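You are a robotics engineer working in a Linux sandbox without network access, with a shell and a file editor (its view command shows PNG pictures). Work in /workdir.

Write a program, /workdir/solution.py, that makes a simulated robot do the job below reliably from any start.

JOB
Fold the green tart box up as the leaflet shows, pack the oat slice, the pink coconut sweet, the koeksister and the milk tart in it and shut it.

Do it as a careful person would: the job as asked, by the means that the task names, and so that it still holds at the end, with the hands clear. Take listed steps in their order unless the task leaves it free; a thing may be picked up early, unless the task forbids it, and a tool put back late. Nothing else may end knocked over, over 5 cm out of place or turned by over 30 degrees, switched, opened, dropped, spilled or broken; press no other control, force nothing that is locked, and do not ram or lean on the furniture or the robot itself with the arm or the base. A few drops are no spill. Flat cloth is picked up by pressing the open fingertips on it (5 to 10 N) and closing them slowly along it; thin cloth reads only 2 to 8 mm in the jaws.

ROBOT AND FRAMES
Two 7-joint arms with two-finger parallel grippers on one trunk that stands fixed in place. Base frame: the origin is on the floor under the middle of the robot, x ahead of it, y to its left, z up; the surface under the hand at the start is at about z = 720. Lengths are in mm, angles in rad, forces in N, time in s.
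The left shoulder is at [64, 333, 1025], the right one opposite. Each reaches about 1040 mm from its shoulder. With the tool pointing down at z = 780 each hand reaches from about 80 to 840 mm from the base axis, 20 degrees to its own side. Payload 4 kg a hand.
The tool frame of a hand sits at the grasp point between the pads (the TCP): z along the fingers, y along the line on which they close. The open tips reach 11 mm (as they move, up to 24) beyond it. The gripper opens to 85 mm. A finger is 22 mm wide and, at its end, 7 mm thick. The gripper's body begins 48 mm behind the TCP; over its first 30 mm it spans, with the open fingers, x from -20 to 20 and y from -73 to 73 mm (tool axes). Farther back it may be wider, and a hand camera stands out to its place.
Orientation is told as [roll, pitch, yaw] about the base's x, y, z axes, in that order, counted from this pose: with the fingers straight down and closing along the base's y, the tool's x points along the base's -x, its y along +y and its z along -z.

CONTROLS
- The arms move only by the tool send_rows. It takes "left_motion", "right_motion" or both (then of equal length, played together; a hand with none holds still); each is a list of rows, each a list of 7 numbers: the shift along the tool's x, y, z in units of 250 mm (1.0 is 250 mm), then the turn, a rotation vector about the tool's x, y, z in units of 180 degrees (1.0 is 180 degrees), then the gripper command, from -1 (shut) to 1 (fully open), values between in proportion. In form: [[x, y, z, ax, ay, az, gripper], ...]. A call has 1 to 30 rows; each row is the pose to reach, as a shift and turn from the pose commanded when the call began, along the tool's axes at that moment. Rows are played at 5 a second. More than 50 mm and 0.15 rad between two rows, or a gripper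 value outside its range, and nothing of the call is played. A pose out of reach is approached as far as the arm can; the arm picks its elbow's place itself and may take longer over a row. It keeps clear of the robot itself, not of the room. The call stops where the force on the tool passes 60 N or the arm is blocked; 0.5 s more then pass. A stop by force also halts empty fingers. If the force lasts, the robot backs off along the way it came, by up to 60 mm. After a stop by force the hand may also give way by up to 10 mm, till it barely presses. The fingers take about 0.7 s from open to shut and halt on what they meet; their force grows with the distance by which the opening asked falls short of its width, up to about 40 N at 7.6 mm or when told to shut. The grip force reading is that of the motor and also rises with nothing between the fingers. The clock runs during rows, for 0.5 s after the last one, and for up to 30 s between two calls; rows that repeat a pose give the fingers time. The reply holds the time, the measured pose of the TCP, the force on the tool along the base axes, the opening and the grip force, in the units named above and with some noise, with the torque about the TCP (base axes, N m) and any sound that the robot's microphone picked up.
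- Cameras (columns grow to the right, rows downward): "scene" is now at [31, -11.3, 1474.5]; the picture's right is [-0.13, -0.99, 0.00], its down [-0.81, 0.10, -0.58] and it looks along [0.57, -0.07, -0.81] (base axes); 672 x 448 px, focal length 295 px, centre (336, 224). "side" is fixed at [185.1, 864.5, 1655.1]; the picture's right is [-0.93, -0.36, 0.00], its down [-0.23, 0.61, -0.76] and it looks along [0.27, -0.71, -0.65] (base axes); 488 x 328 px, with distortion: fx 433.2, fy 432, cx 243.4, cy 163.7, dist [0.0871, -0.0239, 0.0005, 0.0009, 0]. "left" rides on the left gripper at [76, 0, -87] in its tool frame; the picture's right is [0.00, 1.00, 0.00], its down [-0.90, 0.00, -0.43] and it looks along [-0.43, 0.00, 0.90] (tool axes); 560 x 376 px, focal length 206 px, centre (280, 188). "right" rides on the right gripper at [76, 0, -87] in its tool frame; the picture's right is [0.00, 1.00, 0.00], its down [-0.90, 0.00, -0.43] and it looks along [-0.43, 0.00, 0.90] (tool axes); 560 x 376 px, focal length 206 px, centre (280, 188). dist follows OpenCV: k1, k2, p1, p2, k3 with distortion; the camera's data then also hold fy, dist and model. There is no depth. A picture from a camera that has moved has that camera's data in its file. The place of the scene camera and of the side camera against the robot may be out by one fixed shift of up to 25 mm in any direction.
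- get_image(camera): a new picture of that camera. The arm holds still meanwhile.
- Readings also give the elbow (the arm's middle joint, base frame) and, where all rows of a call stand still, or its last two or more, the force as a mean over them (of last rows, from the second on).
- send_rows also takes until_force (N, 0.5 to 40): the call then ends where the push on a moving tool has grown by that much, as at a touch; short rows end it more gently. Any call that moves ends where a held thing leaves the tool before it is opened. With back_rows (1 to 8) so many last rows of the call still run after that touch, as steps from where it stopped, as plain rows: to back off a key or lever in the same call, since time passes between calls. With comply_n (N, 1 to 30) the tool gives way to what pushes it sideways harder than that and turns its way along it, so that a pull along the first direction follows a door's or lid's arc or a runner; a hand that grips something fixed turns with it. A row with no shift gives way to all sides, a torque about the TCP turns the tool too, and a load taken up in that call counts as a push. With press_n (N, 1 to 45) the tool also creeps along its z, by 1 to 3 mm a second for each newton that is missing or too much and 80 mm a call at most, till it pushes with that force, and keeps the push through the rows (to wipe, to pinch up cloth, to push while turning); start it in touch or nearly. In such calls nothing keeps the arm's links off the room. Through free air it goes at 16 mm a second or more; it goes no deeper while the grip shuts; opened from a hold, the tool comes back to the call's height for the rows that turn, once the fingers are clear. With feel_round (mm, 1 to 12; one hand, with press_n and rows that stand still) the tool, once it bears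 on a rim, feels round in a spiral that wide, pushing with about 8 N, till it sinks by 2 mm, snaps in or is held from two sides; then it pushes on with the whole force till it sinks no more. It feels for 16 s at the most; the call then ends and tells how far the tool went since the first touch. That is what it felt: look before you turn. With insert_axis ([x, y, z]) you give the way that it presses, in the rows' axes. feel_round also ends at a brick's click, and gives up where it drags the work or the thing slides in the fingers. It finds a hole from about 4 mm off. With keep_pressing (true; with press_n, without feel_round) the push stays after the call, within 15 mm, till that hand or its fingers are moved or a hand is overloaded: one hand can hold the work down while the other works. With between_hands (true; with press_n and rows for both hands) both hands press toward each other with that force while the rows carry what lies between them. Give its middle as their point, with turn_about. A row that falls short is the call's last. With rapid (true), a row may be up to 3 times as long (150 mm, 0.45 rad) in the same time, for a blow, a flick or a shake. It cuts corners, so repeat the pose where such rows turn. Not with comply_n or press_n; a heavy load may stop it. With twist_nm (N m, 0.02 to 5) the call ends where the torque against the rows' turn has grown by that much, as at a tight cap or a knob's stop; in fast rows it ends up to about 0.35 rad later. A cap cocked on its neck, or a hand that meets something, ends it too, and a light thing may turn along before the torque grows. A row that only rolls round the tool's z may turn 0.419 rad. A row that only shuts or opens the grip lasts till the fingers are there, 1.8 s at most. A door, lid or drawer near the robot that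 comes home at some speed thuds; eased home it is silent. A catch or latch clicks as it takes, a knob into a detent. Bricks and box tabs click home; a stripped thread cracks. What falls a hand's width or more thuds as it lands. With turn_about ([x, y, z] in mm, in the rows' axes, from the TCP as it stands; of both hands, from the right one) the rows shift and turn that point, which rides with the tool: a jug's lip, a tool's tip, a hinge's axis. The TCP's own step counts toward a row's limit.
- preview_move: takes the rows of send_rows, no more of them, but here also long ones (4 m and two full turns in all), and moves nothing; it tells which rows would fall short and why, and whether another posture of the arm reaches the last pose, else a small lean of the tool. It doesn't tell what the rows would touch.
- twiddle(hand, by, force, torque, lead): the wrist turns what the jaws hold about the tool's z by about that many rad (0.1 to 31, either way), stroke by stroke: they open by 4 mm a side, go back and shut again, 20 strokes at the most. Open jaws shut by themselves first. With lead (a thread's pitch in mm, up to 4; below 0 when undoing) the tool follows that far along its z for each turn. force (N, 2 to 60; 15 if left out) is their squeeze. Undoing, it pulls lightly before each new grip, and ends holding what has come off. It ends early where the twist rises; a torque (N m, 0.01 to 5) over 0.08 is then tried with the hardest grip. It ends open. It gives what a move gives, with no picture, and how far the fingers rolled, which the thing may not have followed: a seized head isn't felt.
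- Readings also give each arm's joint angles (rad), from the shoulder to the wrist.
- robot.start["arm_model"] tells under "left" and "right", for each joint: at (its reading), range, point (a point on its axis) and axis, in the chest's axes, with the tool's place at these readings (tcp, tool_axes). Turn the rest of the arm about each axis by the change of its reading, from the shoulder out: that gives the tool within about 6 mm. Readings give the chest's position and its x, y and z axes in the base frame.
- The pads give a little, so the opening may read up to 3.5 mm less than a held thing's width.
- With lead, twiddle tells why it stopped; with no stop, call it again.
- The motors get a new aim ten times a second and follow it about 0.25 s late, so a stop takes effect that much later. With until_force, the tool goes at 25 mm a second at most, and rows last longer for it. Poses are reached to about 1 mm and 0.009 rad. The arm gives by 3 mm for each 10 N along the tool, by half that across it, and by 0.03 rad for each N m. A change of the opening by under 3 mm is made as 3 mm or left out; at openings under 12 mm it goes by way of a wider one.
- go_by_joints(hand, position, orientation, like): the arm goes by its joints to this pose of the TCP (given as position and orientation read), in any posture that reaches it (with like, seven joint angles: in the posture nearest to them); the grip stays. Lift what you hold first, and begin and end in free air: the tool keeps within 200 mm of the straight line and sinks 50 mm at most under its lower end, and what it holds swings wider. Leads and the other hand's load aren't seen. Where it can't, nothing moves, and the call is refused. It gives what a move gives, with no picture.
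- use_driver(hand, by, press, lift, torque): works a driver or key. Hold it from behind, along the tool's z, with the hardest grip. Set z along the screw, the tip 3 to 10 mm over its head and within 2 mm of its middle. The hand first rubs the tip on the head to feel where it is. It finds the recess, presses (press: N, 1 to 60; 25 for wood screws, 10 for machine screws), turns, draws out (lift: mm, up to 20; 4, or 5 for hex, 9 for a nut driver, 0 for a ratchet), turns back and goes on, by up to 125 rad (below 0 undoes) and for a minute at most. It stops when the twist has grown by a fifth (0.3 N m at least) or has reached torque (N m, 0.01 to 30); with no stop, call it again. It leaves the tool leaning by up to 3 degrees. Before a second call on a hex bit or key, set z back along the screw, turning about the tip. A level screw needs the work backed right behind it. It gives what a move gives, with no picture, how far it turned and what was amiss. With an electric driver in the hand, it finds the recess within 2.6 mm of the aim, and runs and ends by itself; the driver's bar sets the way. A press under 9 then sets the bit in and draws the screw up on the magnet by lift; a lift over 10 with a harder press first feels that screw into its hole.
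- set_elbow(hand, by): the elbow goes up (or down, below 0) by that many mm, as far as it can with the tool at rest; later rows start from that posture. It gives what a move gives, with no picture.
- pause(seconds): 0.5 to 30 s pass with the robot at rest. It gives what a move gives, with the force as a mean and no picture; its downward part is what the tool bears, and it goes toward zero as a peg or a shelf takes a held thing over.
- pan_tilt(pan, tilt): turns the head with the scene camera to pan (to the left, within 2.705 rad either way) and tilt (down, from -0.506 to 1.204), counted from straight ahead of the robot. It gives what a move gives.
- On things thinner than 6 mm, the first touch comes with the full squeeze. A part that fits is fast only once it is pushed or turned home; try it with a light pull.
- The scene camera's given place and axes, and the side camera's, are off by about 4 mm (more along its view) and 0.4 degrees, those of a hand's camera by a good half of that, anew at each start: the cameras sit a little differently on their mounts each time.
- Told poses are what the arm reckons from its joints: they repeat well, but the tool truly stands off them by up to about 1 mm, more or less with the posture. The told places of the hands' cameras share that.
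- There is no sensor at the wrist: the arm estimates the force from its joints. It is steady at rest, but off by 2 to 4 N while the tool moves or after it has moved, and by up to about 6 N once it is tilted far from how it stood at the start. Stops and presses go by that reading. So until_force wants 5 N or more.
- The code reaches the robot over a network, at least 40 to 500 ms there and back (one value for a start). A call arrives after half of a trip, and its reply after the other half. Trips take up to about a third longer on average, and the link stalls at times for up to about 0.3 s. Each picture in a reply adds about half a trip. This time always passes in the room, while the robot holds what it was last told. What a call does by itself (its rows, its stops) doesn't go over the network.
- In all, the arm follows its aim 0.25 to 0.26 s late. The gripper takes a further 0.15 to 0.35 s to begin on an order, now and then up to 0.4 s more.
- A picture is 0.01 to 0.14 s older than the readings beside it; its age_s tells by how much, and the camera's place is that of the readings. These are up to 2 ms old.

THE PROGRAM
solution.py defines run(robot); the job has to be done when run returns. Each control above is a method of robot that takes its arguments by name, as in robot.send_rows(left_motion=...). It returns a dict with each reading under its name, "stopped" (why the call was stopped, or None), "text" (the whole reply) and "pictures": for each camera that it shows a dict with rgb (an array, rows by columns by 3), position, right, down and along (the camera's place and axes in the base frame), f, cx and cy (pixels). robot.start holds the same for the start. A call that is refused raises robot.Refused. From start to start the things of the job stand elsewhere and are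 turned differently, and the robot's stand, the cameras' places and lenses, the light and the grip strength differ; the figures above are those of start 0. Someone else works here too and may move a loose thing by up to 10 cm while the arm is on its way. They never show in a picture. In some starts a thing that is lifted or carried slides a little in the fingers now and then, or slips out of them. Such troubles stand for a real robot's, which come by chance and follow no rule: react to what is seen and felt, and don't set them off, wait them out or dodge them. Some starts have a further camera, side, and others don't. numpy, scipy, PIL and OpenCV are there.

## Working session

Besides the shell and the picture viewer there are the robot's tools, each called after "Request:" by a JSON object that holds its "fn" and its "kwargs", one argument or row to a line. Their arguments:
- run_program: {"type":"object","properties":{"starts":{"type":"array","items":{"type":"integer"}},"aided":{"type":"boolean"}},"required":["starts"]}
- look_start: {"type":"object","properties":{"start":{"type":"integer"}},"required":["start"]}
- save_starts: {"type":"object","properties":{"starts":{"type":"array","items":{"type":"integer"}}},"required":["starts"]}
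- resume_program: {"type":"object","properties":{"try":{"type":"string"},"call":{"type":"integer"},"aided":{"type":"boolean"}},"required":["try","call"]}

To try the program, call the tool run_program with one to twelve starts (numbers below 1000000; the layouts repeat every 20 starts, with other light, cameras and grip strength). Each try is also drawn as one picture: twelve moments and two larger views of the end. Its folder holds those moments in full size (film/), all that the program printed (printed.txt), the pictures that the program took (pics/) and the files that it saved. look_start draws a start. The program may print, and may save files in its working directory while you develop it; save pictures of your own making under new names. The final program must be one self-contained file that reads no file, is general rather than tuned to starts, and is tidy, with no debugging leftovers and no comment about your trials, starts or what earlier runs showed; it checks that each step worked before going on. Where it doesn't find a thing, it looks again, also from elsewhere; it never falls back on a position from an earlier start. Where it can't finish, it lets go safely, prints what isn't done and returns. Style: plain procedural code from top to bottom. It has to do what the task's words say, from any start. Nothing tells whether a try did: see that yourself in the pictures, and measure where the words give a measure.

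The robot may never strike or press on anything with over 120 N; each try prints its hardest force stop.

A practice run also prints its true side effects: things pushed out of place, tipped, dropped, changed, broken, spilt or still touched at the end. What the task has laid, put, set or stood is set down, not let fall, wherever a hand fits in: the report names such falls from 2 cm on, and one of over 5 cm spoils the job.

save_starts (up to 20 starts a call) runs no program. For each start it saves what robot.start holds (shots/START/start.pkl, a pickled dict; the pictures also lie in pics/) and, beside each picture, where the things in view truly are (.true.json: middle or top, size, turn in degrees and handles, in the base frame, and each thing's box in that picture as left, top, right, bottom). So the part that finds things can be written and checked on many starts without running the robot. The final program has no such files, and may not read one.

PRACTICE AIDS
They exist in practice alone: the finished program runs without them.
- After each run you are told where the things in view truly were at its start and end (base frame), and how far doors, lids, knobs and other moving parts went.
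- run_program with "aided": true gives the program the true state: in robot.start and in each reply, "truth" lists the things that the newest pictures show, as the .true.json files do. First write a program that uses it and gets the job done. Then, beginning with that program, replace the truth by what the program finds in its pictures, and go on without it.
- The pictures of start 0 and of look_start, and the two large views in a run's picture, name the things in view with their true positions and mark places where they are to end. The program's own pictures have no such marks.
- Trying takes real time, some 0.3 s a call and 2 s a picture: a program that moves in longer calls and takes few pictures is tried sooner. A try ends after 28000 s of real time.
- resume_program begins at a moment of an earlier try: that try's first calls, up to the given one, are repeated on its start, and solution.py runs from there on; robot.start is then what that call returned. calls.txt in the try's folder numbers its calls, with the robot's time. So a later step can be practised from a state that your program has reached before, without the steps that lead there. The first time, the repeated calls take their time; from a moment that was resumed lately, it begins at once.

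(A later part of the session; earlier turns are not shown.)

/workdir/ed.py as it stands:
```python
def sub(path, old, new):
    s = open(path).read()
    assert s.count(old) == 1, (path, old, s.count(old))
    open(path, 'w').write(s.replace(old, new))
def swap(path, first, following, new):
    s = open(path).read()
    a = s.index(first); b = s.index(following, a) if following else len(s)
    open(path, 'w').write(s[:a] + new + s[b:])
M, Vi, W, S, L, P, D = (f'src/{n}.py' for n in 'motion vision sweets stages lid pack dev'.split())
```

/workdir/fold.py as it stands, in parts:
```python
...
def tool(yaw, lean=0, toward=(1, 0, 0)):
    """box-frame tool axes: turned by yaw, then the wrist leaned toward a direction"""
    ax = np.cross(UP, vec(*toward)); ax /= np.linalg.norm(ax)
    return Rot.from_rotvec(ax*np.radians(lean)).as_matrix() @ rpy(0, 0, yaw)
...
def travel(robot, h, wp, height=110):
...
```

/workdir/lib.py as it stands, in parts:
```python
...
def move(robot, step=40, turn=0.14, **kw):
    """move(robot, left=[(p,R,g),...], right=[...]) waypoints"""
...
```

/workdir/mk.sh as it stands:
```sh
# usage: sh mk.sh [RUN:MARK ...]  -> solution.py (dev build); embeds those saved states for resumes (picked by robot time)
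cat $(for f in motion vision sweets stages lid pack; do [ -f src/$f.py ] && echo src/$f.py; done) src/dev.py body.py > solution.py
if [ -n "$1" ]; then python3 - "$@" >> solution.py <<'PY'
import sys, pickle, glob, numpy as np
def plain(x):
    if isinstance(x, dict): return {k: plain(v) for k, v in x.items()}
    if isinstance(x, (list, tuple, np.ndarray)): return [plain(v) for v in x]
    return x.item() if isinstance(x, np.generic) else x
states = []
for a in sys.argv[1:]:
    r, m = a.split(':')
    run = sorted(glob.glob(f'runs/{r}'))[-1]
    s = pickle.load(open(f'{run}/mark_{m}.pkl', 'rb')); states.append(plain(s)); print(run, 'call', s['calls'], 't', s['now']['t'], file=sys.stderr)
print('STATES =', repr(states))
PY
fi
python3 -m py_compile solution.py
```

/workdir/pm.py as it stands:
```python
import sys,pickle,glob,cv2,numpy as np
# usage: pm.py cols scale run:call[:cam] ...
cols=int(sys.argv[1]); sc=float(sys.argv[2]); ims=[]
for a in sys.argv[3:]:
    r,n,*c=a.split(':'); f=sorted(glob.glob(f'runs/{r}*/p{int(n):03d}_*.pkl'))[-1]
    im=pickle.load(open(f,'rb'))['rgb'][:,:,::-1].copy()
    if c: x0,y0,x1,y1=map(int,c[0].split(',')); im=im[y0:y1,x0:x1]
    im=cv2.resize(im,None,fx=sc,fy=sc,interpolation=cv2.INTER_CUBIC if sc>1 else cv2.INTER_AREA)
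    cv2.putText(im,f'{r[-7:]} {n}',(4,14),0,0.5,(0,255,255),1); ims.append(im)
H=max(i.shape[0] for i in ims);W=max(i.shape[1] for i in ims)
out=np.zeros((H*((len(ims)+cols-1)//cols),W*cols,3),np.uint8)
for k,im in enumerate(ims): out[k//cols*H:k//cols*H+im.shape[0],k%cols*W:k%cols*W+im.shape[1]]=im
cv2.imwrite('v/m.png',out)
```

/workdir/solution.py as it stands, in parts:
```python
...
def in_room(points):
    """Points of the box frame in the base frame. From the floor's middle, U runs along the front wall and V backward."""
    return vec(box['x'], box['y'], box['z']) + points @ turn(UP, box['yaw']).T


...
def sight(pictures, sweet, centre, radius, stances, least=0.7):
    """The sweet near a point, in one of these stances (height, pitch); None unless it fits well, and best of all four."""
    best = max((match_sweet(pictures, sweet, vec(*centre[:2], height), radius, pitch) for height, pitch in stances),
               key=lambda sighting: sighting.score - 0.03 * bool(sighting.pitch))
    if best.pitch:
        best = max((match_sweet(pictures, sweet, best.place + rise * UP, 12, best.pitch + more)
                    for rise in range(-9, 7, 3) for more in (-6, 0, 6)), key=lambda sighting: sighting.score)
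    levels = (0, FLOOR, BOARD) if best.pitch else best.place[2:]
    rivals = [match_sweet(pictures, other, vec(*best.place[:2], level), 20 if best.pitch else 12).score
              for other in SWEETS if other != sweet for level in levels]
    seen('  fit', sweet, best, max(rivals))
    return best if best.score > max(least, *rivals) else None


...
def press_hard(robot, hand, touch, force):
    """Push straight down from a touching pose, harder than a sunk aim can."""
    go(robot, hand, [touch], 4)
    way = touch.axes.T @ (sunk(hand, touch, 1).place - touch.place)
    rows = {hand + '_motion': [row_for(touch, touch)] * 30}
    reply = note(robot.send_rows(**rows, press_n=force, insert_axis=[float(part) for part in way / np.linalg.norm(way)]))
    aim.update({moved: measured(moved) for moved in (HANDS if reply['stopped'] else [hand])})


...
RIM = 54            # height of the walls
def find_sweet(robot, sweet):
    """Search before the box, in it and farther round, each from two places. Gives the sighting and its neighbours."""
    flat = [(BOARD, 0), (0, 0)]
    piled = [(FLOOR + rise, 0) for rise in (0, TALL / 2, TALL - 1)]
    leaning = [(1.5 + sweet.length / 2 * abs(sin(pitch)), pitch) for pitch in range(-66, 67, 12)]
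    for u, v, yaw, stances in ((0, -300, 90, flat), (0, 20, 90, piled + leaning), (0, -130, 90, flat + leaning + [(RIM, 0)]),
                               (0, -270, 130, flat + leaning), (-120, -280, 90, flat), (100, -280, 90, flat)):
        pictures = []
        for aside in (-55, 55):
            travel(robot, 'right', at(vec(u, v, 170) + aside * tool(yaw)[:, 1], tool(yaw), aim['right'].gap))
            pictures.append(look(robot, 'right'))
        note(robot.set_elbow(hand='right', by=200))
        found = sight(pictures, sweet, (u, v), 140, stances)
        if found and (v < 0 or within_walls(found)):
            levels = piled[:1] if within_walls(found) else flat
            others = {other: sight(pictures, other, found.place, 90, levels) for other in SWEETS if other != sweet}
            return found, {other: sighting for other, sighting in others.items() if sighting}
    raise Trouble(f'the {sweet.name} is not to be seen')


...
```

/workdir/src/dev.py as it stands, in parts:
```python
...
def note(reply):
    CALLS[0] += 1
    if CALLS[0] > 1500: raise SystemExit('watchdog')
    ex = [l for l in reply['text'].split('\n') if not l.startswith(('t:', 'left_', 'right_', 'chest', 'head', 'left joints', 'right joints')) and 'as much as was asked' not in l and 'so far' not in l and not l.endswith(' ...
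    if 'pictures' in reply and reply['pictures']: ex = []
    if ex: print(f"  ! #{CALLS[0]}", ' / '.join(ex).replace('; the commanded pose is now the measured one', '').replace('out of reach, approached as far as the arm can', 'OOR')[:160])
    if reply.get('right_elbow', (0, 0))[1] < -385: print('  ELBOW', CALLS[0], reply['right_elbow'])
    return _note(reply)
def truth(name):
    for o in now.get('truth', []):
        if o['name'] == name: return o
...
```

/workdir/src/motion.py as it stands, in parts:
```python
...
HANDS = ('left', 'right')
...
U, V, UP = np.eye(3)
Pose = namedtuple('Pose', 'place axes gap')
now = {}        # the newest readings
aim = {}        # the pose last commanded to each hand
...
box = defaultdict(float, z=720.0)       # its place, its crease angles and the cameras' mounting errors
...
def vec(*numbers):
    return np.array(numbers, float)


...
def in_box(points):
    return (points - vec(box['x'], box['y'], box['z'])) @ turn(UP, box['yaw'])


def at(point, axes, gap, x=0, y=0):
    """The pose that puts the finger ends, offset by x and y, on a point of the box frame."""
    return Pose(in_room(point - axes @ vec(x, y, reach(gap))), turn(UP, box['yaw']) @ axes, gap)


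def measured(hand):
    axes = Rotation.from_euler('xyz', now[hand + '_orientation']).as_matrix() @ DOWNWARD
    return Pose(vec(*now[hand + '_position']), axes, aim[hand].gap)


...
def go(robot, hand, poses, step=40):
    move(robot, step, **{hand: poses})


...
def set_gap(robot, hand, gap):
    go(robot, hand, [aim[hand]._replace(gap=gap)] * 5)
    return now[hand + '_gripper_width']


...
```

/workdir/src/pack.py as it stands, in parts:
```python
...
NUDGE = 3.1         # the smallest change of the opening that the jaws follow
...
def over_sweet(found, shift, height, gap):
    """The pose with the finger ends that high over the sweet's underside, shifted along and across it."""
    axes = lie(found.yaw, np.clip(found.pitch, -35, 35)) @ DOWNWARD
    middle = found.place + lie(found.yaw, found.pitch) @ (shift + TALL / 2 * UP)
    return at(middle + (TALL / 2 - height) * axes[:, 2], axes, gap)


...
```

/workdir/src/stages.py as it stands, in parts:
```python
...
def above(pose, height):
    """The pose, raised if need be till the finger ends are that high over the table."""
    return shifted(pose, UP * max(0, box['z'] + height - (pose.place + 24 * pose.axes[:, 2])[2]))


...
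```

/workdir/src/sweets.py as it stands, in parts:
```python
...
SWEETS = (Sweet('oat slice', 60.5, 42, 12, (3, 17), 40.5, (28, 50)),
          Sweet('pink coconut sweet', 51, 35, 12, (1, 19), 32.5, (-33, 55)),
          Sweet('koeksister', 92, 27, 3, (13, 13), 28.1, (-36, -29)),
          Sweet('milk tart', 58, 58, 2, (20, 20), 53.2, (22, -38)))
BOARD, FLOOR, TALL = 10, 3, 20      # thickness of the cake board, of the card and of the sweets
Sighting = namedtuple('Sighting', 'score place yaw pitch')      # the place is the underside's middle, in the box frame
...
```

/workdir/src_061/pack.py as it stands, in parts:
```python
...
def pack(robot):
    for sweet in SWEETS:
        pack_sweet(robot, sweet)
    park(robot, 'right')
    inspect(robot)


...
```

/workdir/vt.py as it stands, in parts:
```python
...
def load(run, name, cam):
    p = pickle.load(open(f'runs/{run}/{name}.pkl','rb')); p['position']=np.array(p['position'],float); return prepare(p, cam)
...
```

```bash
cd /workdir && python3 - <<'E'
import re,glob
for f in sorted(glob.glob('runs/0[678]*/log.txt')):
    run=f.split('/')[1]
    if run[:3] not in ('062','063','064','065','066','067','068','069','085','084'): continue
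    L=open(f).read().split('\n'); out=[]
    for i,l in enumerate(L):
        if re.match(r'#\d+ grip ',l):
            stops=[]; 
            for m in L[i+1:i+6]:
                if m.startswith('  !'): stops.append(re.search(r'row \d+',m)[0] if 'row' in m else '?')
                elif ' fit ' in m:
                    t=re.search(r'true \[(.*?)\] t(\S+)',m); name=m.split()[2]
                    z=t[1].split()[2] if t else '?'
                    out.append(f"{name}:{z}{'/t'+t[2] if t and t[2]!='0' else ''}{'!'+','.join(stops) if stops else ''}"); break
    if out: print(run,' '.join(out))
E
```

```text
063_start10 oat:67. pink:67. koek:66. milk:66./t1
063_start2 oat:66. pink:66. koek:66. milk:53./t4
063_start8 oat:66. pink:66. koek:65. milk:61./t1!row 1,row 2
063_start9 oat:67. pink:66. koek:66. milk:67.
068_start11 oat:67. pink:67. koek:66. milk:64./t2
068_start12 oat:68. pink:67. koek:67. milk:66.
068_start13 oat:67. pink:68. koek:67. milk:66.
068_start14 oat:68. pink:66. koek:67. milk:66.
068_start15 oat:68. pink:67. koek:67. milk:21.!row 13
068_start16 oat:67. pink:67. koek:67. milk:68.
068_start18 oat:67. pink:66. koek:67. milk:66.
068_start19 oat:66. pink:68. koek:66. milk:67./t1
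068_start20 oat:67. pink:67. koek:66. milk:67.
068_start3 oat:68. pink:68. koek:66. milk:67.
069_start15 oat:0./t180
084_start21 oat:67. pink:68. koek:67. milk:67.
084_start22 oat:67. pink:67. koek:63./t1 milk:66.
084_start23 oat:72./t2 pink:73. koek:71./t3 milk:71.
084_start24 oat:10. oat:10. oat:10. oat:10. oat:10. oat:67. pink:67. koek:66. milk:67.
084_start25 oat:10.
084_start35 oat:10. oat:67.
084_start37 oat:68. pink:68. koek:68. milk:67.
085_start41 oat:66. pink:66. koek:67. milk:3.!row 6 milk:67.
085_start42 oat:66. pink:67. koek:67. milk:66.
085_start43 oat:67. pink:67. koek:67. milk:67.
085_start44 oat:67. pink:67. koek:67. milk:68.
085_start45 oat:68. pink:68. koek:67. milk:68.
085_start46 oat:67. pink:64. koek:67. milk:67.
085_start47 oat:67. pink:67. koek:67. milk:67.
085_start55 oat:67. pink:67. koek:67. milk:66.
```

```bash
cd /workdir && cat body_grip.py; python3 - <<'E'
import json,glob
f=sorted(glob.glob('shots/*/pics/*right*.true.json')+glob.glob('shots/*/*.true.json')+glob.glob('shots/*/pics/*.true.json'))[0]
for o in json.load(open(f)):
    if 'box' not in o['name']: print({k:v for k,v in o.items() if k!='box'})
E
for r in runs/083*; do echo $r; grep -i "milk\|tart" $r/log.txt | head -12 | cut -c1-200; done | head -40
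```

```text
def run(robot):
    rng = np.random.default_rng(int(robot.start['left_position'][0] * 10))
    style = 'A'
    box.update(x=600, y=-29, yaw=0)
    globals()['note'] = _note
    note(robot.start)
    for hand in HANDS:
        aim[hand] = Pose(None, None, 85)
        aim[hand] = measured(hand)
    move(robot, left=[at((0, 300, 220), tool(30), 85)], right=[at((0, -300, 170), tool(90), 85)])
    stops = []
    def noting(reply):
        if reply.get('stopped'): stops.append('L' if 'left the' in reply['stopped'] else 'S')
        return _note(reply)
    globals()['note'] = noting
    for sweet, grips in PLAN:
        out = []
        sweet = SWEETS[sweet]
        travel(robot, 'right', at((30, -300, 170), tool(90), 70))
        note(robot.get_image(camera='right'))
        for grip in grips:
            o = truth(sweet.name)
            if not o: out.append('lost'); break
            yaw = o['yaw'] % 180 if sweet.length > sweet.width else 90
            place = in_box(vec(*o['centre'])); place[2] = 10
            found = Sighting(1, place + vec(*rng.uniform(-1.5, 1.5, 2), 0), yaw, 0)
            z = vec(0, 0, 0); opening = grip + 6 * NUDGE
            travel(robot, 'right', over_sweet(found, z, 30, opening), 45)
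            note(robot.get_image(camera='right'))
            o2 = truth(sweet.name)
            if not o2 or np.linalg.norm(vec(*o2['centre']) - o['centre']) > 3: out.append('moved'); continue
            go(robot, 'right', [over_sweet(found, z, 1, opening)], 5)
            stops.clear()
            if style == 'A':
                go(robot, 'right', [over_sweet(found, z, 1, grip + k * NUDGE) for k in (5, 4, 3, 2, 1, 0) for _ in range(4)])
            else:
                go(robot, 'right', [over_sweet(found, z, 1, grip)._replace(gap=grip + k * NUDGE) for k in (5, 4, 3, 2, 1) for _ in range(4)])
                set_gap(robot, 'right', grip)
            s = f"{grip}{''.join(stops)} w{now['right_gripper_width']}"
            stops.clear()
            go(robot, 'right', [over_sweet(found, z, 12, grip)], 5)
            up = aim['right']
            go(robot, 'right', [shifted(up, 6 * UP), shifted(up, 6 * UP + 100 * V), shifted(up, 6 * UP), up], 25)
            note(robot.get_image(camera='right'))
            o2 = truth(sweet.name)
            s += f" {''.join(stops)}^{o2['centre'][2] - o['centre'][2]:.0f}" if o2 else ' ?'
            go(robot, 'right', [over_sweet(found, z, 1 + max(0, 11 - (o2['centre'][2] - o['centre'][2])) * (o2['centre'][2] - o['centre'][2] > 2), grip)], 3)
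            set_gap(robot, 'right', grip + 9.3)
            out.append(s)
        print( '|'.join(out))
runs/083_start1
runs/083_start15
runs/083_start2
runs/083_start4
runs/083_start6
runs/083_start9Traceback (most recent call last):
  File "<stdin>", line 4, in <module>
TypeError: string indices must be integers, not 'str'
grep: runs/083_start1/log.txt: No such file or directory
grep: runs/083_start15/log.txt: No such file or directory
grep: runs/083_start2/log.txt: No such file or directory
grep: runs/083_start4/log.txt: No such file or directory
grep: runs/083_start6/log.txt: No such file or directory
grep: runs/083_start9/log.txt: No such file or directory
```

```bash
cd /workdir && for r in runs/083*; do echo $r; cat $r/printed.txt | cut -c1-420; done; python3 - <<'E'
import pickle
p=pickle.load(open('runs/085_start41/p377_right.pkl','rb'))
for o in p['truth']:
    if 'box' not in o['name']: print({k:v for k,v in o.items() if k!='box'})
E
python3 pm.py 3 1.0 085_start41:377 085_start41:384 085_start41:403
```

```text
runs/083_start1
28.4 w28.8 ^11|28.4 w28.8 ^9|28.1 w28.0 ^11|28.1 w28.4 ^10|28.1 w28.4 ^11|27.8 w28.4 ^11|27.8 w27.6 ^10|27.8 w28.0 ^11|27.5 w26.4 L^9|27.5L w28.0 ^0|27.5 w28.0 ^0
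runs/083_start15
28.4 w28.4 ^11|28.4 w28.9 ^10|28.1 w28.1 ^11|28.1 w28.4 ^11|28.1 w28.4 ^11|27.8 w28.9 ^11|27.8 w28.1 ^11|27.8 w28.4 ^11|27.5 w27.5 ^11|27.5 w28.1 ^11|27.5L w27.3 ^-1
runs/083_start2
moved|28.4 w28.7 ^9|28.1 w28.7 ^8|28.1 w28.7 ^9|28.1 w28.7 ^9|27.8 w28.3 ^9|27.8 w28.3 ^9|27.8 w28.7 ^9|27.5 w28.0 ^11|27.5 w28.0 ^11|27.5 w26.2 ^10
runs/083_start4
28.4 w28.4 ^11|28.4 w28.4 ^11|28.1 w28.8 ^11|28.1 w28.8 ^11|28.1 w28.1 ^10|27.8 w28.4 ^11|27.8 w28.4 ^11|27.8 w28.4 ^10|27.5 w28.1 ^11|27.5L w27.2 ^0|27.5 w27.2 ^0
runs/083_start6
28.4 w28.5 ^10|28.4 w28.8 ^10|28.1 w28.8 ^9|28.1 w28.5 ^10|28.1 w28.8 ^11|27.8 w27.9 ^11|27.8 w28.8 ^11|27.8 w27.9 ^11|27.5L w27.9 ^10|27.5 w27.9 ^0|27.5 w27.9 ^0
runs/083_start9
28.4 w28.9 ^11|28.4 w28.9 ^11|28.1 w28.1 ^11|28.1 w28.1 ^11|28.1 w28.5 ^11|27.8 w28.5 ^10|27.8 w28.9 ^11|27.8 w28.1 ^11|27.5 w26.5 ^11|27.5 w27.7 ^10|27.5 w27.7 ^11
{'name': 'oat slice', 'centre': [628.0, 20.0, 732.0], 'size': [60.0, 42.0, 18.0], 'yaw': -90.0, 'tilt': 0, 'foot_top_z': [723.0, 741.0]}
{'name': 'pink coconut sweet', 'centre': [567.0, 25.0, 733.0], 'size': [50.0, 34.0, 20.0], 'yaw': -90.0, 'tilt': 0, 'foot_top_z': [723.0, 742.0]}
{'name': 'koeksister', 'centre': [564.0, -57.0, 733.0], 'size': [86.0, 29.0, 20.0], 'yaw': -90.0, 'tilt': 0, 'foot_top_z': [723.0, 743.0]}
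{'name': 'milk tart', 'centre': [697.0, -372.0, 740.0], 'size': [57.0, 57.0, 20.0], 'yaw': -100.0, 'tilt': 0, 'foot_top_z': [730.0, 750.0]}
{'name': 'cake board', 'centre': [601.0, -354.0, 725.0], 'size': [150.0, 280.0, 10.0], 'yaw': -100.0, 'tilt': 0, 'foot_top_z': [720.0, 730.0]}
```

View /workdir/v/m.png

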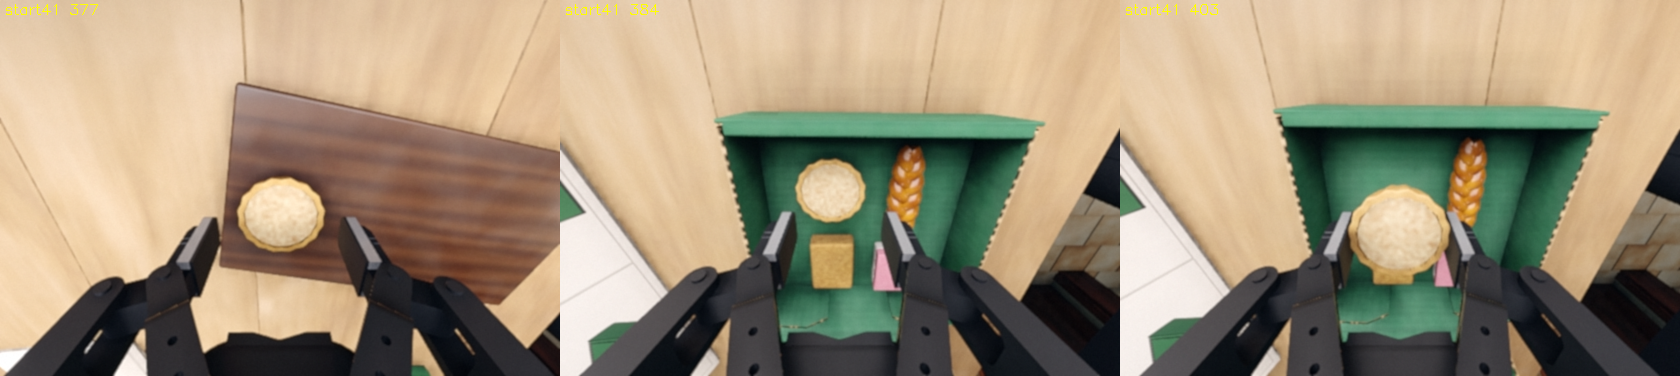

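```bash
cd /workdir && cat > body_tart.py <<'E'
def run(robot):
    box.update(x=600, y=-29, yaw=0)
    note_ = _note
    note_(robot.start)
    for hand in HANDS:
        aim[hand] = Pose(None, None, 85)
        aim[hand] = measured(hand)
    stops = []
    def noting(reply):
        if reply.get('stopped'): stops.append('L' if 'left the' in reply['stopped'] else 'S')
        return note_(reply)
    globals()['note'] = noting
    move(robot, left=[at((0, 300, 220), tool(30), 85)], right=[at((0, -300, 170), tool(90), 85)])
    sweet, out = SWEETS[3], []
    for n, grip in enumerate(GRIPS):
        travel(robot, 'right', at((50, -250, 150), tool(90), 72))
        note(robot.get_image(camera='right'))
        o = truth(sweet.name)
        if not o or o['tilt'] > 10: out.append('lost'); break
        place = in_box(vec(*o['centre'])) - 10 * UP
        found = Sighting(1, place, (90, 70, 110)[n % 3], 0)
        z = vec(0, 0, 0); opening = grip + 6 * NUDGE
        travel(robot, 'right', over_sweet(found, z, 30, opening), 45)
        note(robot.get_image(camera='right'))
        o2 = truth(sweet.name)
        if not o2 or np.linalg.norm(vec(*o2['centre']) - o['centre']) > 3: out.append('moved'); continue
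        go(robot, 'right', [over_sweet(found, z, 1, opening)], 5)
        stops.clear()
        go(robot, 'right', [over_sweet(found, z, 1, grip + k * NUDGE) for k in (5, 4, 3, 2, 1, 0) for _ in range(4)])
        s = f"{grip}{''.join(stops)} w{now['right_gripper_width']}"
        stops.clear()
        go(robot, 'right', [over_sweet(found, z, 16, grip)], 5)
        up = above(aim['right'], 68)
        go(robot, 'right', [up, at((22, -170, 68), tool(90), grip), at((22, -38, 68), tool(90), grip)], 25)
        note(robot.get_image(camera='right'))
        o2 = truth(sweet.name)
        slide = 67 - (o2['centre'][2] - 730) if o2 else 99
        s += f" {''.join(stops)}v{slide:.0f}"
        if slide < 20:
            go(robot, 'right', [up, over_sweet(found, z, 25, grip)], 15)
            go(robot, 'right', [over_sweet(found, z, 1, grip)], 3)
        set_gap(robot, 'right', grip + 9.3)
        out.append(s)
    print('|'.join(out))
E
(echo "GRIPS = [53.2]*5 + [52.0]*5 + [50.8]*5"; cat body_tart.py) > body.py; sh mk.sh
```

```text
(no output)
```

Request:
{"fn": "run_program", "kwargs": {
  "starts": [41,15,2,8,46],
  "aided": true
}}

```text
start 41: the program ran to its end; ended at 417 s after 203 calls; force stops 0; side effects: none; picture: runs/086_start41/film.png
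truly, at the start (base frame, mm): green tart box middle [600.0, -29.0, 721.0], turned 0.0 degrees; oat slice middle [566.0, -348.0, 739.0], turned -105.0 degrees; green tart box inside top [600.0, -27.0, 723.0], turned 0.0 degrees; pink coconut sweet middle [501.0, -336.0, 740.0], turned -93.0 degrees; koeksister middle [629.0, -359.0, 740.0], turned -96.0 degrees; milk tart middle [697.0, -372.0, 740.0], turned -100.0 degrees; green tart box left side middle [483.0, -29.0, 721.0], turned to 0.0 degrees (shut 90.0, open 0.0); green tart box left back ear middle [483.0, 93.0, 721.0], turned to 0.0 degrees (shut 90.0, open 0.0); green tart box back wall middle [600.0, 93.0, 721.0], turned to -0.0 degrees (shut 90.0, open 0.0); green tart box left front ear middle [483.0, -151.0, 721.0], turned to -0.0 degrees (shut 90.0, open 0.0); green tart box left lid wing middle [493.0, 214.0, 721.0], turned to 0.0 degrees (shut 90.0, open 0.0); cake board middle [601.0, -354.0, 725.0], turned -100.0 degrees; green tart box front wall middle [600.0, -151.0, 721.0], turned to -0.0 degrees (shut 90.0, open 0.0); green tart box wall top middle [600.0, -180.0, 721.0], turned to -0.0 degrees (shut 90.0, open 0.0); green tart box lid middle [600.0, 210.0, 721.0], turned to 0.0 degrees (shut 90.0, open 0.0); green tart box right side middle [717.0, -29.0, 721.0], turned to 0.0 degrees (shut 90.0, open 0.0)
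truly, at the end (base frame, mm): green tart box middle [600.0, -29.0, 721.0], turned 0.0 degrees; oat slice middle [566.0, -348.0, 739.0], turned -105.0 degrees; green tart box inside top [600.0, -27.0, 723.0], turned 0.0 degrees; pink coconut sweet middle [501.0, -336.0, 740.0], turned -93.0 degrees; koeksister middle [629.0, -359.0, 740.0], turned -96.0 degrees; milk tart middle [694.0, -374.0, 740.0], turned -100.0 degrees; cake board middle [601.0, -354.0, 725.0], turned -100.0 degrees; green tart box inner wall middle [600.0, -208.0, 721.0], turned to 0.0 degrees (shut 90.0, open 0.0); green tart box wall top middle [600.0, -180.0, 721.0], turned to -0.0 degrees (shut 90.0, open 0.0); green tart box right front ear middle [717.0, -151.0, 721.0], turned to -0.0 degrees (shut 90.0, open 0.0); green tart box lid flap middle [600.0, 323.0, 721.0], turned to 0.0 degrees (shut 90.0, open 0.0); green tart box lid middle [600.0, 210.0, 721.0], turned to 0.0 degrees (shut 90.0, open 0.0); green tart box front wall middle [600.0, -151.0, 721.0], turned to -0.0 degrees (shut 90.0, open 0.0); green tart box left lid wing middle [493.0, 214.0, 721.0], turned to 0.0 degrees (shut 90.0, open 0.0); green tart box right lid wing middle [707.0, 214.0, 721.0], turned to 0.0 degrees (shut 90.0, open 0.0); green tart box back wall middle [600.0, 93.0, 721.0], turned to -0.0 degrees (shut 90.0, open 0.0)
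truly, parts that move: green tart box left side turns from 90 (shut) to 0 (open) degrees: 0 at the start, 0 to 0 on the way, 0 at the end; green tart box left back ear turns from 90 (shut) to 0 (open) degrees: 0 at the start, 0 to 0 on the way, 0 at the end; green tart box back wall turns from 90 (shut) to 0 (open) degrees: -0 at the start, -0 to -0 on the way, -0 at the end; green tart box left front ear turns from 90 (shut) to 0 (open) degrees: -0 at the start, -0 to -0 on the way, -0 at the end; green tart box left lid wing turns from 90 (shut) to 0 (open) degrees: 0 at the start, 0 to 0 on the way, 0 at the end; green tart box front wall turns from 90 (shut) to 0 (open) degrees: -0 at the start, -0 to -0 on the way, -0 at the end; green tart box wall top turns from 90 (shut) to 0 (open) degrees: -0 at the start, -0 to -0 on the way, -0 at the end; green tart box lid turns from 90 (shut) to 0 (open) degrees: 0 at the start, 0 to 0 on the way, 0 at the end
53.2 w53.5 Lv2|53.2 w52.8 v0|53.2 w52.8 v1|53.2 w52.8 v0|53.2 w52.8 v0|52.0L w52.5 v1|52.0 w50.8 v1|52.0L w52.8 v0|52.0 w50.8 v0|52.0L w52.5 v0|50.8L w50.2 v1|50.8 w51.5 v3|50.8L w52.1 v0|50.8L w50.5 v2|50.8 w49.2 v1

start 15: the program ran to its end; ended at 429 s after 202 calls; force stops 0; side effects: none; picture: runs/086_start15/film.png
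truly, at the start (base frame, mm): green tart box middle [600.0, -29.0, 721.0], turned 0.0 degrees; oat slice middle [562.0, -351.0, 739.0], turned -89.0 degrees; green tart box inside top [600.0, -27.0, 723.0], turned 0.0 degrees; pink coconut sweet middle [496.0, -358.0, 740.0], turned -77.0 degrees; koeksister middle [625.0, -344.0, 740.0], turned -80.0 degrees; milk tart middle [695.0, -337.0, 740.0], turned -84.0 degrees; green tart box left side middle [483.0, -29.0, 721.0], turned to 0.0 degrees (shut 90.0, open 0.0); cake board middle [598.0, -347.0, 725.0], turned -84.0 degrees; green tart box left back ear middle [483.0, 93.0, 721.0], turned to 0.0 degrees (shut 90.0, open 0.0); green tart box left front ear middle [483.0, -151.0, 721.0], turned to -0.0 degrees (shut 90.0, open 0.0); green tart box inner wall middle [600.0, -208.0, 721.0], turned to 0.0 degrees (shut 90.0, open 0.0); green tart box left lid wing middle [493.0, 214.0, 721.0], turned to 0.0 degrees (shut 90.0, open 0.0); green tart box wall top middle [600.0, -180.0, 721.0], turned to -0.0 degrees (shut 90.0, open 0.0); green tart box back wall middle [600.0, 93.0, 721.0], turned to -0.0 degrees (shut 90.0, open 0.0); green tart box front wall middle [600.0, -151.0, 721.0], turned to -0.0 degrees (shut 90.0, open 0.0); green tart box lid middle [600.0, 210.0, 721.0], turned to 0.0 degrees (shut 90.0, open 0.0)
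truly, at the end (base frame, mm): green tart box middle [600.0, -29.0, 721.0], turned 0.0 degrees; oat slice middle [562.0, -351.0, 739.0], turned -89.0 degrees; green tart box inside top [600.0, -27.0, 723.0], turned 0.0 degrees; pink coconut sweet middle [496.0, -358.0, 740.0], turned -77.0 degrees; koeksister middle [625.0, -344.0, 740.0], turned -80.0 degrees; milk tart middle [696.0, -338.0, 740.0], turned -79.0 degrees; cake board middle [598.0, -347.0, 725.0], turned -84.0 degrees; green tart box inner wall middle [600.0, -208.0, 721.0], turned to 0.0 degrees (shut 90.0, open 0.0); green tart box wall top middle [600.0, -180.0, 721.0], turned to -0.0 degrees (shut 90.0, open 0.0); green tart box right front ear middle [717.0, -151.0, 721.0], turned to -0.0 degrees (shut 90.0, open 0.0); green tart box front wall middle [600.0, -151.0, 721.0], turned to -0.0 degrees (shut 90.0, open 0.0); green tart box lid flap middle [600.0, 323.0, 721.0], turned to 0.0 degrees (shut 90.0, open 0.0); green tart box lid middle [600.0, 210.0, 721.0], turned to 0.0 degrees (shut 90.0, open 0.0); green tart box right lid wing middle [707.0, 214.0, 721.0], turned to 0.0 degrees (shut 90.0, open 0.0); green tart box left lid wing middle [493.0, 214.0, 721.0], turned to 0.0 degrees (shut 90.0, open 0.0); green tart box left front ear middle [483.0, -151.0, 721.0], turned to -0.0 degrees (shut 90.0, open 0.0)
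truly, parts that move: green tart box left side turns from 90 (shut) to 0 (open) degrees: 0 at the start, 0 to 0 on the way, 0 at the end; green tart box left back ear turns from 90 (shut) to 0 (open) degrees: 0 at the start, 0 to 0 on the way, 0 at the end; green tart box left front ear turns from 90 (shut) to 0 (open) degrees: -0 at the start, -0 to -0 on the way, -0 at the end; green tart box inner wall turns from 90 (shut) to 0 (open) degrees: 0 at the start, 0 to 0 on the way, 0 at the end; green tart box left lid wing turns from 90 (shut) to 0 (open) degrees: 0 at the start, 0 to 0 on the way, 0 at the end; green tart box wall top turns from 90 (shut) to 0 (open) degrees: -0 at the start, -0 to -0 on the way, -0 at the end; green tart box back wall turns from 90 (shut) to 0 (open) degrees: -0 at the start, -0 to -0 on the way, -0 at the end; green tart box front wall turns from 90 (shut) to 0 (open) degrees: -0 at the start, -0 to -0 on the way, -0 at the end
53.2 w53.7 v0|53.2 w53.7 v0|53.2L w54.0 v0|53.2 w53.7 v5|53.2 w54.0 v1|52.0 w52.4 v0|52.0 w52.4 v6|52.0 w52.4 v0|52.0 w52.4 v0|52.0L w52.4 v0|50.8 w51.6 v0|50.8 w51.3 v0|50.8 w51.6 v1|50.8L w51.6 v0|50.8L w52.1 v0

start 2: the program ran to its end; ended at 448 s after 199 calls; force stops 0; side effects: none; picture: runs/086_start2/film.png
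truly, at the start (base frame, mm): green tart box middle [600.0, -29.0, 721.0], turned 0.0 degrees; oat slice middle [566.0, -355.0, 739.0], turned -98.0 degrees; green tart box inside top [600.0, -27.0, 723.0], turned 0.0 degrees; pink coconut sweet middle [501.0, -351.0, 740.0], turned -86.0 degrees; koeksister middle [630.0, -359.0, 740.0], turned -89.0 degrees; milk tart middle [700.0, -363.0, 740.0], turned -93.0 degrees; green tart box left side middle [483.0, -29.0, 721.0], turned to 0.0 degrees (shut 90.0, open 0.0); green tart box left back ear middle [483.0, 93.0, 721.0], turned to 0.0 degrees (shut 90.0, open 0.0); cake board middle [602.0, -358.0, 725.0], turned -93.0 degrees; green tart box left front ear middle [483.0, -151.0, 721.0], turned to -0.0 degrees (shut 90.0, open 0.0); green tart box left lid wing middle [493.0, 214.0, 721.0], turned to 0.0 degrees (shut 90.0, open 0.0); green tart box back wall middle [600.0, 94.0, 721.0], turned to -0.0 degrees (shut 90.0, open 0.0); green tart box front wall middle [600.0, -151.0, 721.0], turned to -0.0 degrees (shut 90.0, open 0.0); green tart box inner wall middle [600.0, -208.0, 721.0], turned to 0.0 degrees (shut 90.0, open 0.0); green tart box wall top middle [600.0, -180.0, 721.0], turned to -0.0 degrees (shut 90.0, open 0.0); right curtain middle [257.0, -535.0, 1430.0], slid to 480.9 (shut 0.0, open 566.0)
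truly, at the end (base frame, mm): green tart box middle [600.0, -29.0, 721.0], turned 0.0 degrees; oat slice middle [566.0, -355.0, 739.0], turned -98.0 degrees; green tart box inside top [600.0, -27.0, 723.0], turned 0.0 degrees; pink coconut sweet middle [501.0, -351.0, 740.0], turned -86.0 degrees; koeksister middle [630.0, -359.0, 740.0], turned -89.0 degrees; milk tart middle [697.0, -364.0, 740.0], turned -100.0 degrees; cake board middle [602.0, -358.0, 725.0], turned -93.0 degrees; green tart box inner wall middle [600.0, -208.0, 721.0], turned to 0.0 degrees (shut 90.0, open 0.0); green tart box wall top middle [600.0, -180.0, 721.0], turned to -0.0 degrees (shut 90.0, open 0.0); green tart box right front ear middle [717.0, -151.0, 721.0], turned to -0.0 degrees (shut 90.0, open 0.0); green tart box lid flap middle [600.0, 323.0, 721.0], turned to 0.0 degrees (shut 90.0, open 0.0); green tart box front wall middle [600.0, -151.0, 721.0], turned to -0.0 degrees (shut 90.0, open 0.0); green tart box lid middle [600.0, 211.0, 721.0], turned to 0.0 degrees (shut 90.0, open 0.0); green tart box left lid wing middle [493.0, 214.0, 721.0], turned to 0.0 degrees (shut 90.0, open 0.0); green tart box right lid wing middle [707.0, 214.0, 721.0], turned to 0.0 degrees (shut 90.0, open 0.0); green tart box back wall middle [600.0, 94.0, 721.0], turned to -0.0 degrees (shut 90.0, open 0.0)
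truly, parts that move: green tart box left side turns from 90 (shut) to 0 (open) degrees: 0 at the start, 0 to 0 on the way, 0 at the end; green tart box left back ear turns from 90 (shut) to 0 (open) degrees: 0 at the start, 0 to 0 on the way, 0 at the end; green tart box left front ear turns from 90 (shut) to 0 (open) degrees: -0 at the start, -0 to -0 on the way, -0 at the end; green tart box left lid wing turns from 90 (shut) to 0 (open) degrees: 0 at the start, 0 to 0 on the way, 0 at the end; green tart box back wall turns from 90 (shut) to 0 (open) degrees: -0 at the start, -0 to -0 on the way, -0 at the end; green tart box front wall turns from 90 (shut) to 0 (open) degrees: -0 at the start, -0 to -0 on the way, -0 at the end; green tart box inner wall turns from 90 (shut) to 0 (open) degrees: 0 at the start, 0 to 0 on the way, 0 at the end; green tart box wall top turns from 90 (shut) to 0 (open) degrees: -0 at the start, -0 to -0 on the way, -0 at the end
53.2 w53.5 v0|53.2 w53.9 v0|53.2 w53.5 v0|53.2 w53.5 v0|53.2L w53.5 v2|52.0 w52.5 v1|52.0 w52.8 v0|52.0L w52.8 v2|52.0 w52.5 v0|52.0 w52.1 v2|50.8 w51.4 v0|50.8 w51.4 v1|50.8 w51.1 v0|50.8 w51.1 v2|50.8 w51.4 v1

start 8: the program ran to its end; ended at 414 s after 193 calls; force stops 0; side effects: none; picture: runs/086_start8/film.png
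truly, at the start (base frame, mm): green tart box middle [600.0, -29.0, 721.0], turned 0.0 degrees; oat slice middle [560.0, -361.0, 739.0], turned -96.0 degrees; green tart box inside top [600.0, -27.0, 723.0], turned 0.0 degrees; pink coconut sweet middle [494.0, -360.0, 740.0], turned -84.0 degrees; koeksister middle [624.0, -362.0, 740.0], turned -87.0 degrees; milk tart middle [694.0, -364.0, 740.0], turned -91.0 degrees; green tart box left back ear middle [483.0, 93.0, 721.0], turned to 0.0 degrees (shut 90.0, open 0.0); green tart box left side middle [483.0, -29.0, 721.0], turned to 0.0 degrees (shut 90.0, open 0.0); cake board middle [596.0, -362.0, 725.0], turned -91.0 degrees; green tart box back wall middle [600.0, 93.0, 721.0], turned to -0.0 degrees (shut 90.0, open 0.0); green tart box left lid wing middle [493.0, 214.0, 721.0], turned to 0.0 degrees (shut 90.0, open 0.0); green tart box lid middle [600.0, 210.0, 721.0], turned to 0.0 degrees (shut 90.0, open 0.0); green tart box left front ear middle [483.0, -151.0, 721.0], turned to -0.0 degrees (shut 90.0, open 0.0); green tart box inner wall middle [600.0, -208.0, 721.0], turned to 0.0 degrees (shut 90.0, open 0.0); green tart box front wall middle [600.0, -151.0, 721.0], turned to -0.0 degrees (shut 90.0, open 0.0); green tart box right back ear middle [717.0, 93.0, 721.0], turned to 0.0 degrees (shut 90.0, open 0.0)
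truly, at the end (base frame, mm): green tart box middle [600.0, -29.0, 721.0], turned 0.0 degrees; oat slice middle [560.0, -361.0, 739.0], turned -96.0 degrees; green tart box inside top [600.0, -27.0, 723.0], turned 0.0 degrees; pink coconut sweet middle [494.0, -360.0, 740.0], turned -84.0 degrees; koeksister middle [616.0, -364.0, 740.0], turned -83.0 degrees; milk tart middle [677.0, -336.0, 740.0], turned -91.0 degrees; cake board middle [595.0, -362.0, 725.0], turned -91.0 degrees; green tart box inner wall middle [600.0, -208.0, 721.0], turned to 0.0 degrees (shut 90.0, open 0.0); green tart box wall top middle [600.0, -180.0, 721.0], turned to -0.0 degrees (shut 90.0, open 0.0); green tart box right front ear middle [717.0, -151.0, 721.0], turned to -0.0 degrees (shut 90.0, open 0.0); green tart box front wall middle [600.0, -151.0, 721.0], turned to -0.0 degrees (shut 90.0, open 0.0); green tart box lid flap middle [600.0, 323.0, 721.0], turned to 0.0 degrees (shut 90.0, open 0.0); green tart box lid middle [600.0, 210.0, 721.0], turned to 0.0 degrees (shut 90.0, open 0.0); green tart box left lid wing middle [493.0, 214.0, 721.0], turned to 0.0 degrees (shut 90.0, open 0.0); green tart box right lid wing middle [707.0, 214.0, 721.0], turned to 0.0 degrees (shut 90.0, open 0.0); green tart box left front ear middle [483.0, -151.0, 721.0], turned to -0.0 degrees (shut 90.0, open 0.0)
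truly, parts that move: green tart box left back ear turns from 90 (shut) to 0 (open) degrees: 0 at the start, 0 to 0 on the way, 0 at the end; green tart box left side turns from 90 (shut) to 0 (open) degrees: 0 at the start, 0 to 0 on the way, 0 at the end; green tart box back wall turns from 90 (shut) to 0 (open) degrees: -0 at the start, -0 to -0 on the way, -0 at the end; green tart box left lid wing turns from 90 (shut) to 0 (open) degrees: 0 at the start, 0 to 0 on the way, 0 at the end; green tart box lid turns from 90 (shut) to 0 (open) degrees: 0 at the start, 0 to 0 on the way, 0 at the end; green tart box left front ear turns from 90 (shut) to 0 (open) degrees: -0 at the start, -0 to -0 on the way, -0 at the end; green tart box inner wall turns from 90 (shut) to 0 (open) degrees: 0 at the start, 0 to 0 on the way, 0 at the end; green tart box front wall turns from 90 (shut) to 0 (open) degrees: -0 at the start, -0 to -0 on the way, -0 at the end
53.2L w54.3 v0|53.2 w54.0 Lv15|53.2 w50.0 Lv1|53.2L w54.0 v0|53.2 w53.6 v1|moved|52.0 w52.4 v0|52.0 w52.8 v0|52.0 w52.4 v1|52.0 w52.8 v0|50.8 w52.4 v1|50.8 w51.7 v1|50.8L w52.1 v0|50.8 w52.1 v0|50.8 w52.1 v0

start 46: the program ran to its end; ended at 464 s after 206 calls; force stops 0; side effects: none; picture: runs/086_start46/film.png
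truly, at the start (base frame, mm): green tart box middle [600.0, -29.0, 721.0], turned 0.0 degrees; oat slice middle [556.0, -327.0, 739.0], turned -96.0 degrees; green tart box inside top [600.0, -27.0, 723.0], turned 0.0 degrees; pink coconut sweet middle [490.0, -326.0, 740.0], turned -84.0 degrees; koeksister middle [620.0, -328.0, 740.0], turned -87.0 degrees; milk tart middle [690.0, -330.0, 740.0], turned -91.0 degrees; cake board middle [592.0, -328.0, 725.0], turned -91.0 degrees; green tart box inner wall middle [600.0, -208.0, 721.0], turned to 0.0 degrees (shut 90.0, open 0.0); green tart box wall top middle [600.0, -180.0, 721.0], turned to -0.0 degrees (shut 90.0, open 0.0); green tart box left side middle [483.0, -29.0, 721.0], turned to 0.0 degrees (shut 90.0, open 0.0); green tart box left back ear middle [483.0, 93.0, 721.0], turned to 0.0 degrees (shut 90.0, open 0.0); green tart box front wall middle [600.0, -151.0, 721.0], turned to -0.0 degrees (shut 90.0, open 0.0); green tart box left front ear middle [483.0, -151.0, 721.0], turned to -0.0 degrees (shut 90.0, open 0.0); green tart box right front ear middle [717.0, -151.0, 721.0], turned to -0.0 degrees (shut 90.0, open 0.0); green tart box left lid wing middle [493.0, 214.0, 721.0], turned to 0.0 degrees (shut 90.0, open 0.0); green tart box back wall middle [600.0, 93.0, 721.0], turned to -0.0 degrees (shut 90.0, open 0.0)
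truly, at the end (base frame, mm): green tart box middle [600.0, -29.0, 721.0], turned 0.0 degrees; oat slice middle [556.0, -327.0, 739.0], turned -96.0 degrees; green tart box inside top [600.0, -27.0, 723.0], turned 0.0 degrees; pink coconut sweet middle [490.0, -326.0, 740.0], turned -84.0 degrees; koeksister middle [620.0, -328.0, 740.0], turned -87.0 degrees; milk tart middle [692.0, -331.0, 740.0], turned -97.0 degrees; cake board middle [592.0, -328.0, 725.0], turned -91.0 degrees; green tart box inner wall middle [600.0, -208.0, 721.0], turned to 0.0 degrees (shut 90.0, open 0.0); green tart box wall top middle [600.0, -180.0, 721.0], turned to -0.0 degrees (shut 90.0, open 0.0); green tart box right front ear middle [717.0, -151.0, 721.0], turned to -0.0 degrees (shut 90.0, open 0.0); green tart box front wall middle [600.0, -151.0, 721.0], turned to -0.0 degrees (shut 90.0, open 0.0); green tart box lid flap middle [600.0, 323.0, 721.0], turned to 0.0 degrees (shut 90.0, open 0.0); green tart box lid middle [600.0, 210.0, 721.0], turned to 0.0 degrees (shut 90.0, open 0.0); green tart box right lid wing middle [707.0, 214.0, 721.0], turned to 0.0 degrees (shut 90.0, open 0.0); green tart box left lid wing middle [493.0, 214.0, 721.0], turned to 0.0 degrees (shut 90.0, open 0.0); green tart box left front ear middle [483.0, -151.0, 721.0], turned to -0.0 degrees (shut 90.0, open 0.0)
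truly, parts that move: green tart box inner wall turns from 90 (shut) to 0 (open) degrees: 0 at the start, 0 to 0 on the way, 0 at the end; green tart box wall top turns from 90 (shut) to 0 (open) degrees: -0 at the start, -0 to -0 on the way, -0 at the end; green tart box left side turns from 90 (shut) to 0 (open) degrees: 0 at the start, 0 to 0 on the way, 0 at the end; green tart box left back ear turns from 90 (shut) to 0 (open) degrees: 0 at the start, 0 to 0 on the way, 0 at the end; green tart box front wall turns from 90 (shut) to 0 (open) degrees: -0 at the start, -0 to -0 on the way, -0 at the end; green tart box left front ear turns from 90 (shut) to 0 (open) degrees: -0 at the start, -0 to -0 on the way, -0 at the end; green tart box right front ear turns from 90 (shut) to 0 (open) degrees: -0 at the start, -0 to -0 on the way, -0 at the end; green tart box left lid wing turns from 90 (shut) to 0 (open) degrees: 0 at the start, 0 to 0 on the way, 0 at the end
53.2 w54.1 v0|53.2L w53.5 v1|53.2 w53.5 v0|53.2 w53.5 v3|53.2 w53.5 v1|52.0L w53.1 v0|52.0LL w51.2 v1|52.0 w52.8 v0|52.0 w52.5 v0|52.0LL w52.8 v0|50.8 w52.1 v0|50.8 w51.5 v-1|50.8 w51.5 v0|50.8L w52.1 v1|50.8 w51.5 v4
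```

```bash
cd /workdir; : > body.py; python3 - <<'E'
from ed import *
sub(W, "(20, 20), 53.2,", "(20, 20), 51.6,")
E
sh mk.sh; sed -n 364,375p runs/085_start44/calls.txt; for r in runs/085_*; do grep -h "ELBOW" $r/log.txt | tr '\n' ' '; echo; done
```

```text
364 819.2 s send_rows
365 822.8 s send_rows
366 828.2 s send_rows
367 829.3 s send_rows
368 833.9 s send_rows
369 833.9 s get_image
370 835.6 s send_rows
371 840.2 s send_rows
372 842.0 s send_rows
373 843.9 s send_rows
374 843.9 s get_image
375 846.6 s send_rows
  ELBOW 417 [398.1, -386.1, 1268.8] 
```

```bash
cd /workdir && cat > final.sh <<'E'
# builds the tidy deliverable -> solution.py (and a copy final.py)
cat src/motion.py src/vision.py src/sweets.py src/stages.py src/lid.py src/pack.py | grep -vE '^\s*(st|mark|seen)\(' > solution.py
python3 -m py_compile solution.py && cp solution.py final.py
E
python3 - <<'E'
s=open('src/motion.py').read()
if not s.startswith('"""'):
    s='''"""Fold the tart box as its leaflet shows, pack the four sweets in it and shut the lid.

A model of the card, panel by panel, is fitted to the pictures before and after each step, and all moves are
laid out in the frame of the box that this gives. Creases spring back, so each is bent well past square and
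held there a while. Lengths are in mm and angles in degrees.
"""
'''+s
    open('src/motion.py','w').write(s)
E
sh final.sh; wc solution.py; awk 'length>120{print FILENAME": "FNR": "length}' solution.py; python3 -m pyflakes solution.py 2>&1 | head; python3 - <<'E'
import ast,re
src=open('solution.py').read(); t=ast.parse(src)
names=[n.name for n in t.body if isinstance(n,(ast.FunctionDef,ast.ClassDef))]+[x.id for n in t.body if isinstance(n,ast.Assign) for tg in n.targets for x in ast.walk(tg) if isinstance(x,ast.Name)]
for n in names:
    if len(re.findall(r'\b'+n+r'\b',src))<2: print('unused',n)
print([l for l in src.split('\n') if re.search(r'truth|pickle|open\(|start \d|run \d',l)])
E
```

```text
 1160  7001 52897 solution.py
solution.py: 66: 121
solution.py: 401: 122
solution.py: 696: 121
solution.py: 922: 125
python3.13: No module named pyflakes
[]
```

```bash
cd /workdir && python3 - <<'E'
from ed import *
sub(M, '''    """Points of the box frame in the base frame. From the floor's middle, U runs along the front wall and V backward."""''',
       '''    """Points of the box frame in the base frame. From the floor's middle, U runs to the far side and V backward."""''')
sub(W, '''    """The sweet near a point, in one of these stances (height, pitch); None unless it fits well, and best of all four."""''',
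       '''    """The sweet near a point, in one of these stances (height, pitch); None if it fits badly or another fits better."""''')
sub(S, '''    reply = note(robot.send_rows(**rows, press_n=force, insert_axis=[float(part) for part in way / np.linalg.norm(way)]))''',
       '''    reply = note(robot.send_rows(**rows, press_n=force, insert_axis=(way / np.linalg.norm(way)).tolist()))''')
sub(P, '''    for u, v, yaw, stances in ((0, -300, 90, flat), (0, 20, 90, piled + leaning), (0, -130, 90, flat + leaning + [(RIM, 0)]),
                               (0, -270, 130, flat + leaning), (-120, -280, 90, flat), (100, -280, 90, flat)):
''', '''    views = ((0, -300, 90, flat), (0, 20, 90, piled + leaning), (0, -130, 90, flat + leaning + [(RIM, 0)]),
             (0, -270, 130, flat + leaning), (-120, -280, 90, flat), (100, -280, 90, flat))
    for u, v, yaw, stances in views:
''')
E
sh final.sh; awk 'length>120{print FILENAME": "FNR": "length}' solution.py; rm -rf src_087; cp -r src src_087
```

```text
(no output)
```

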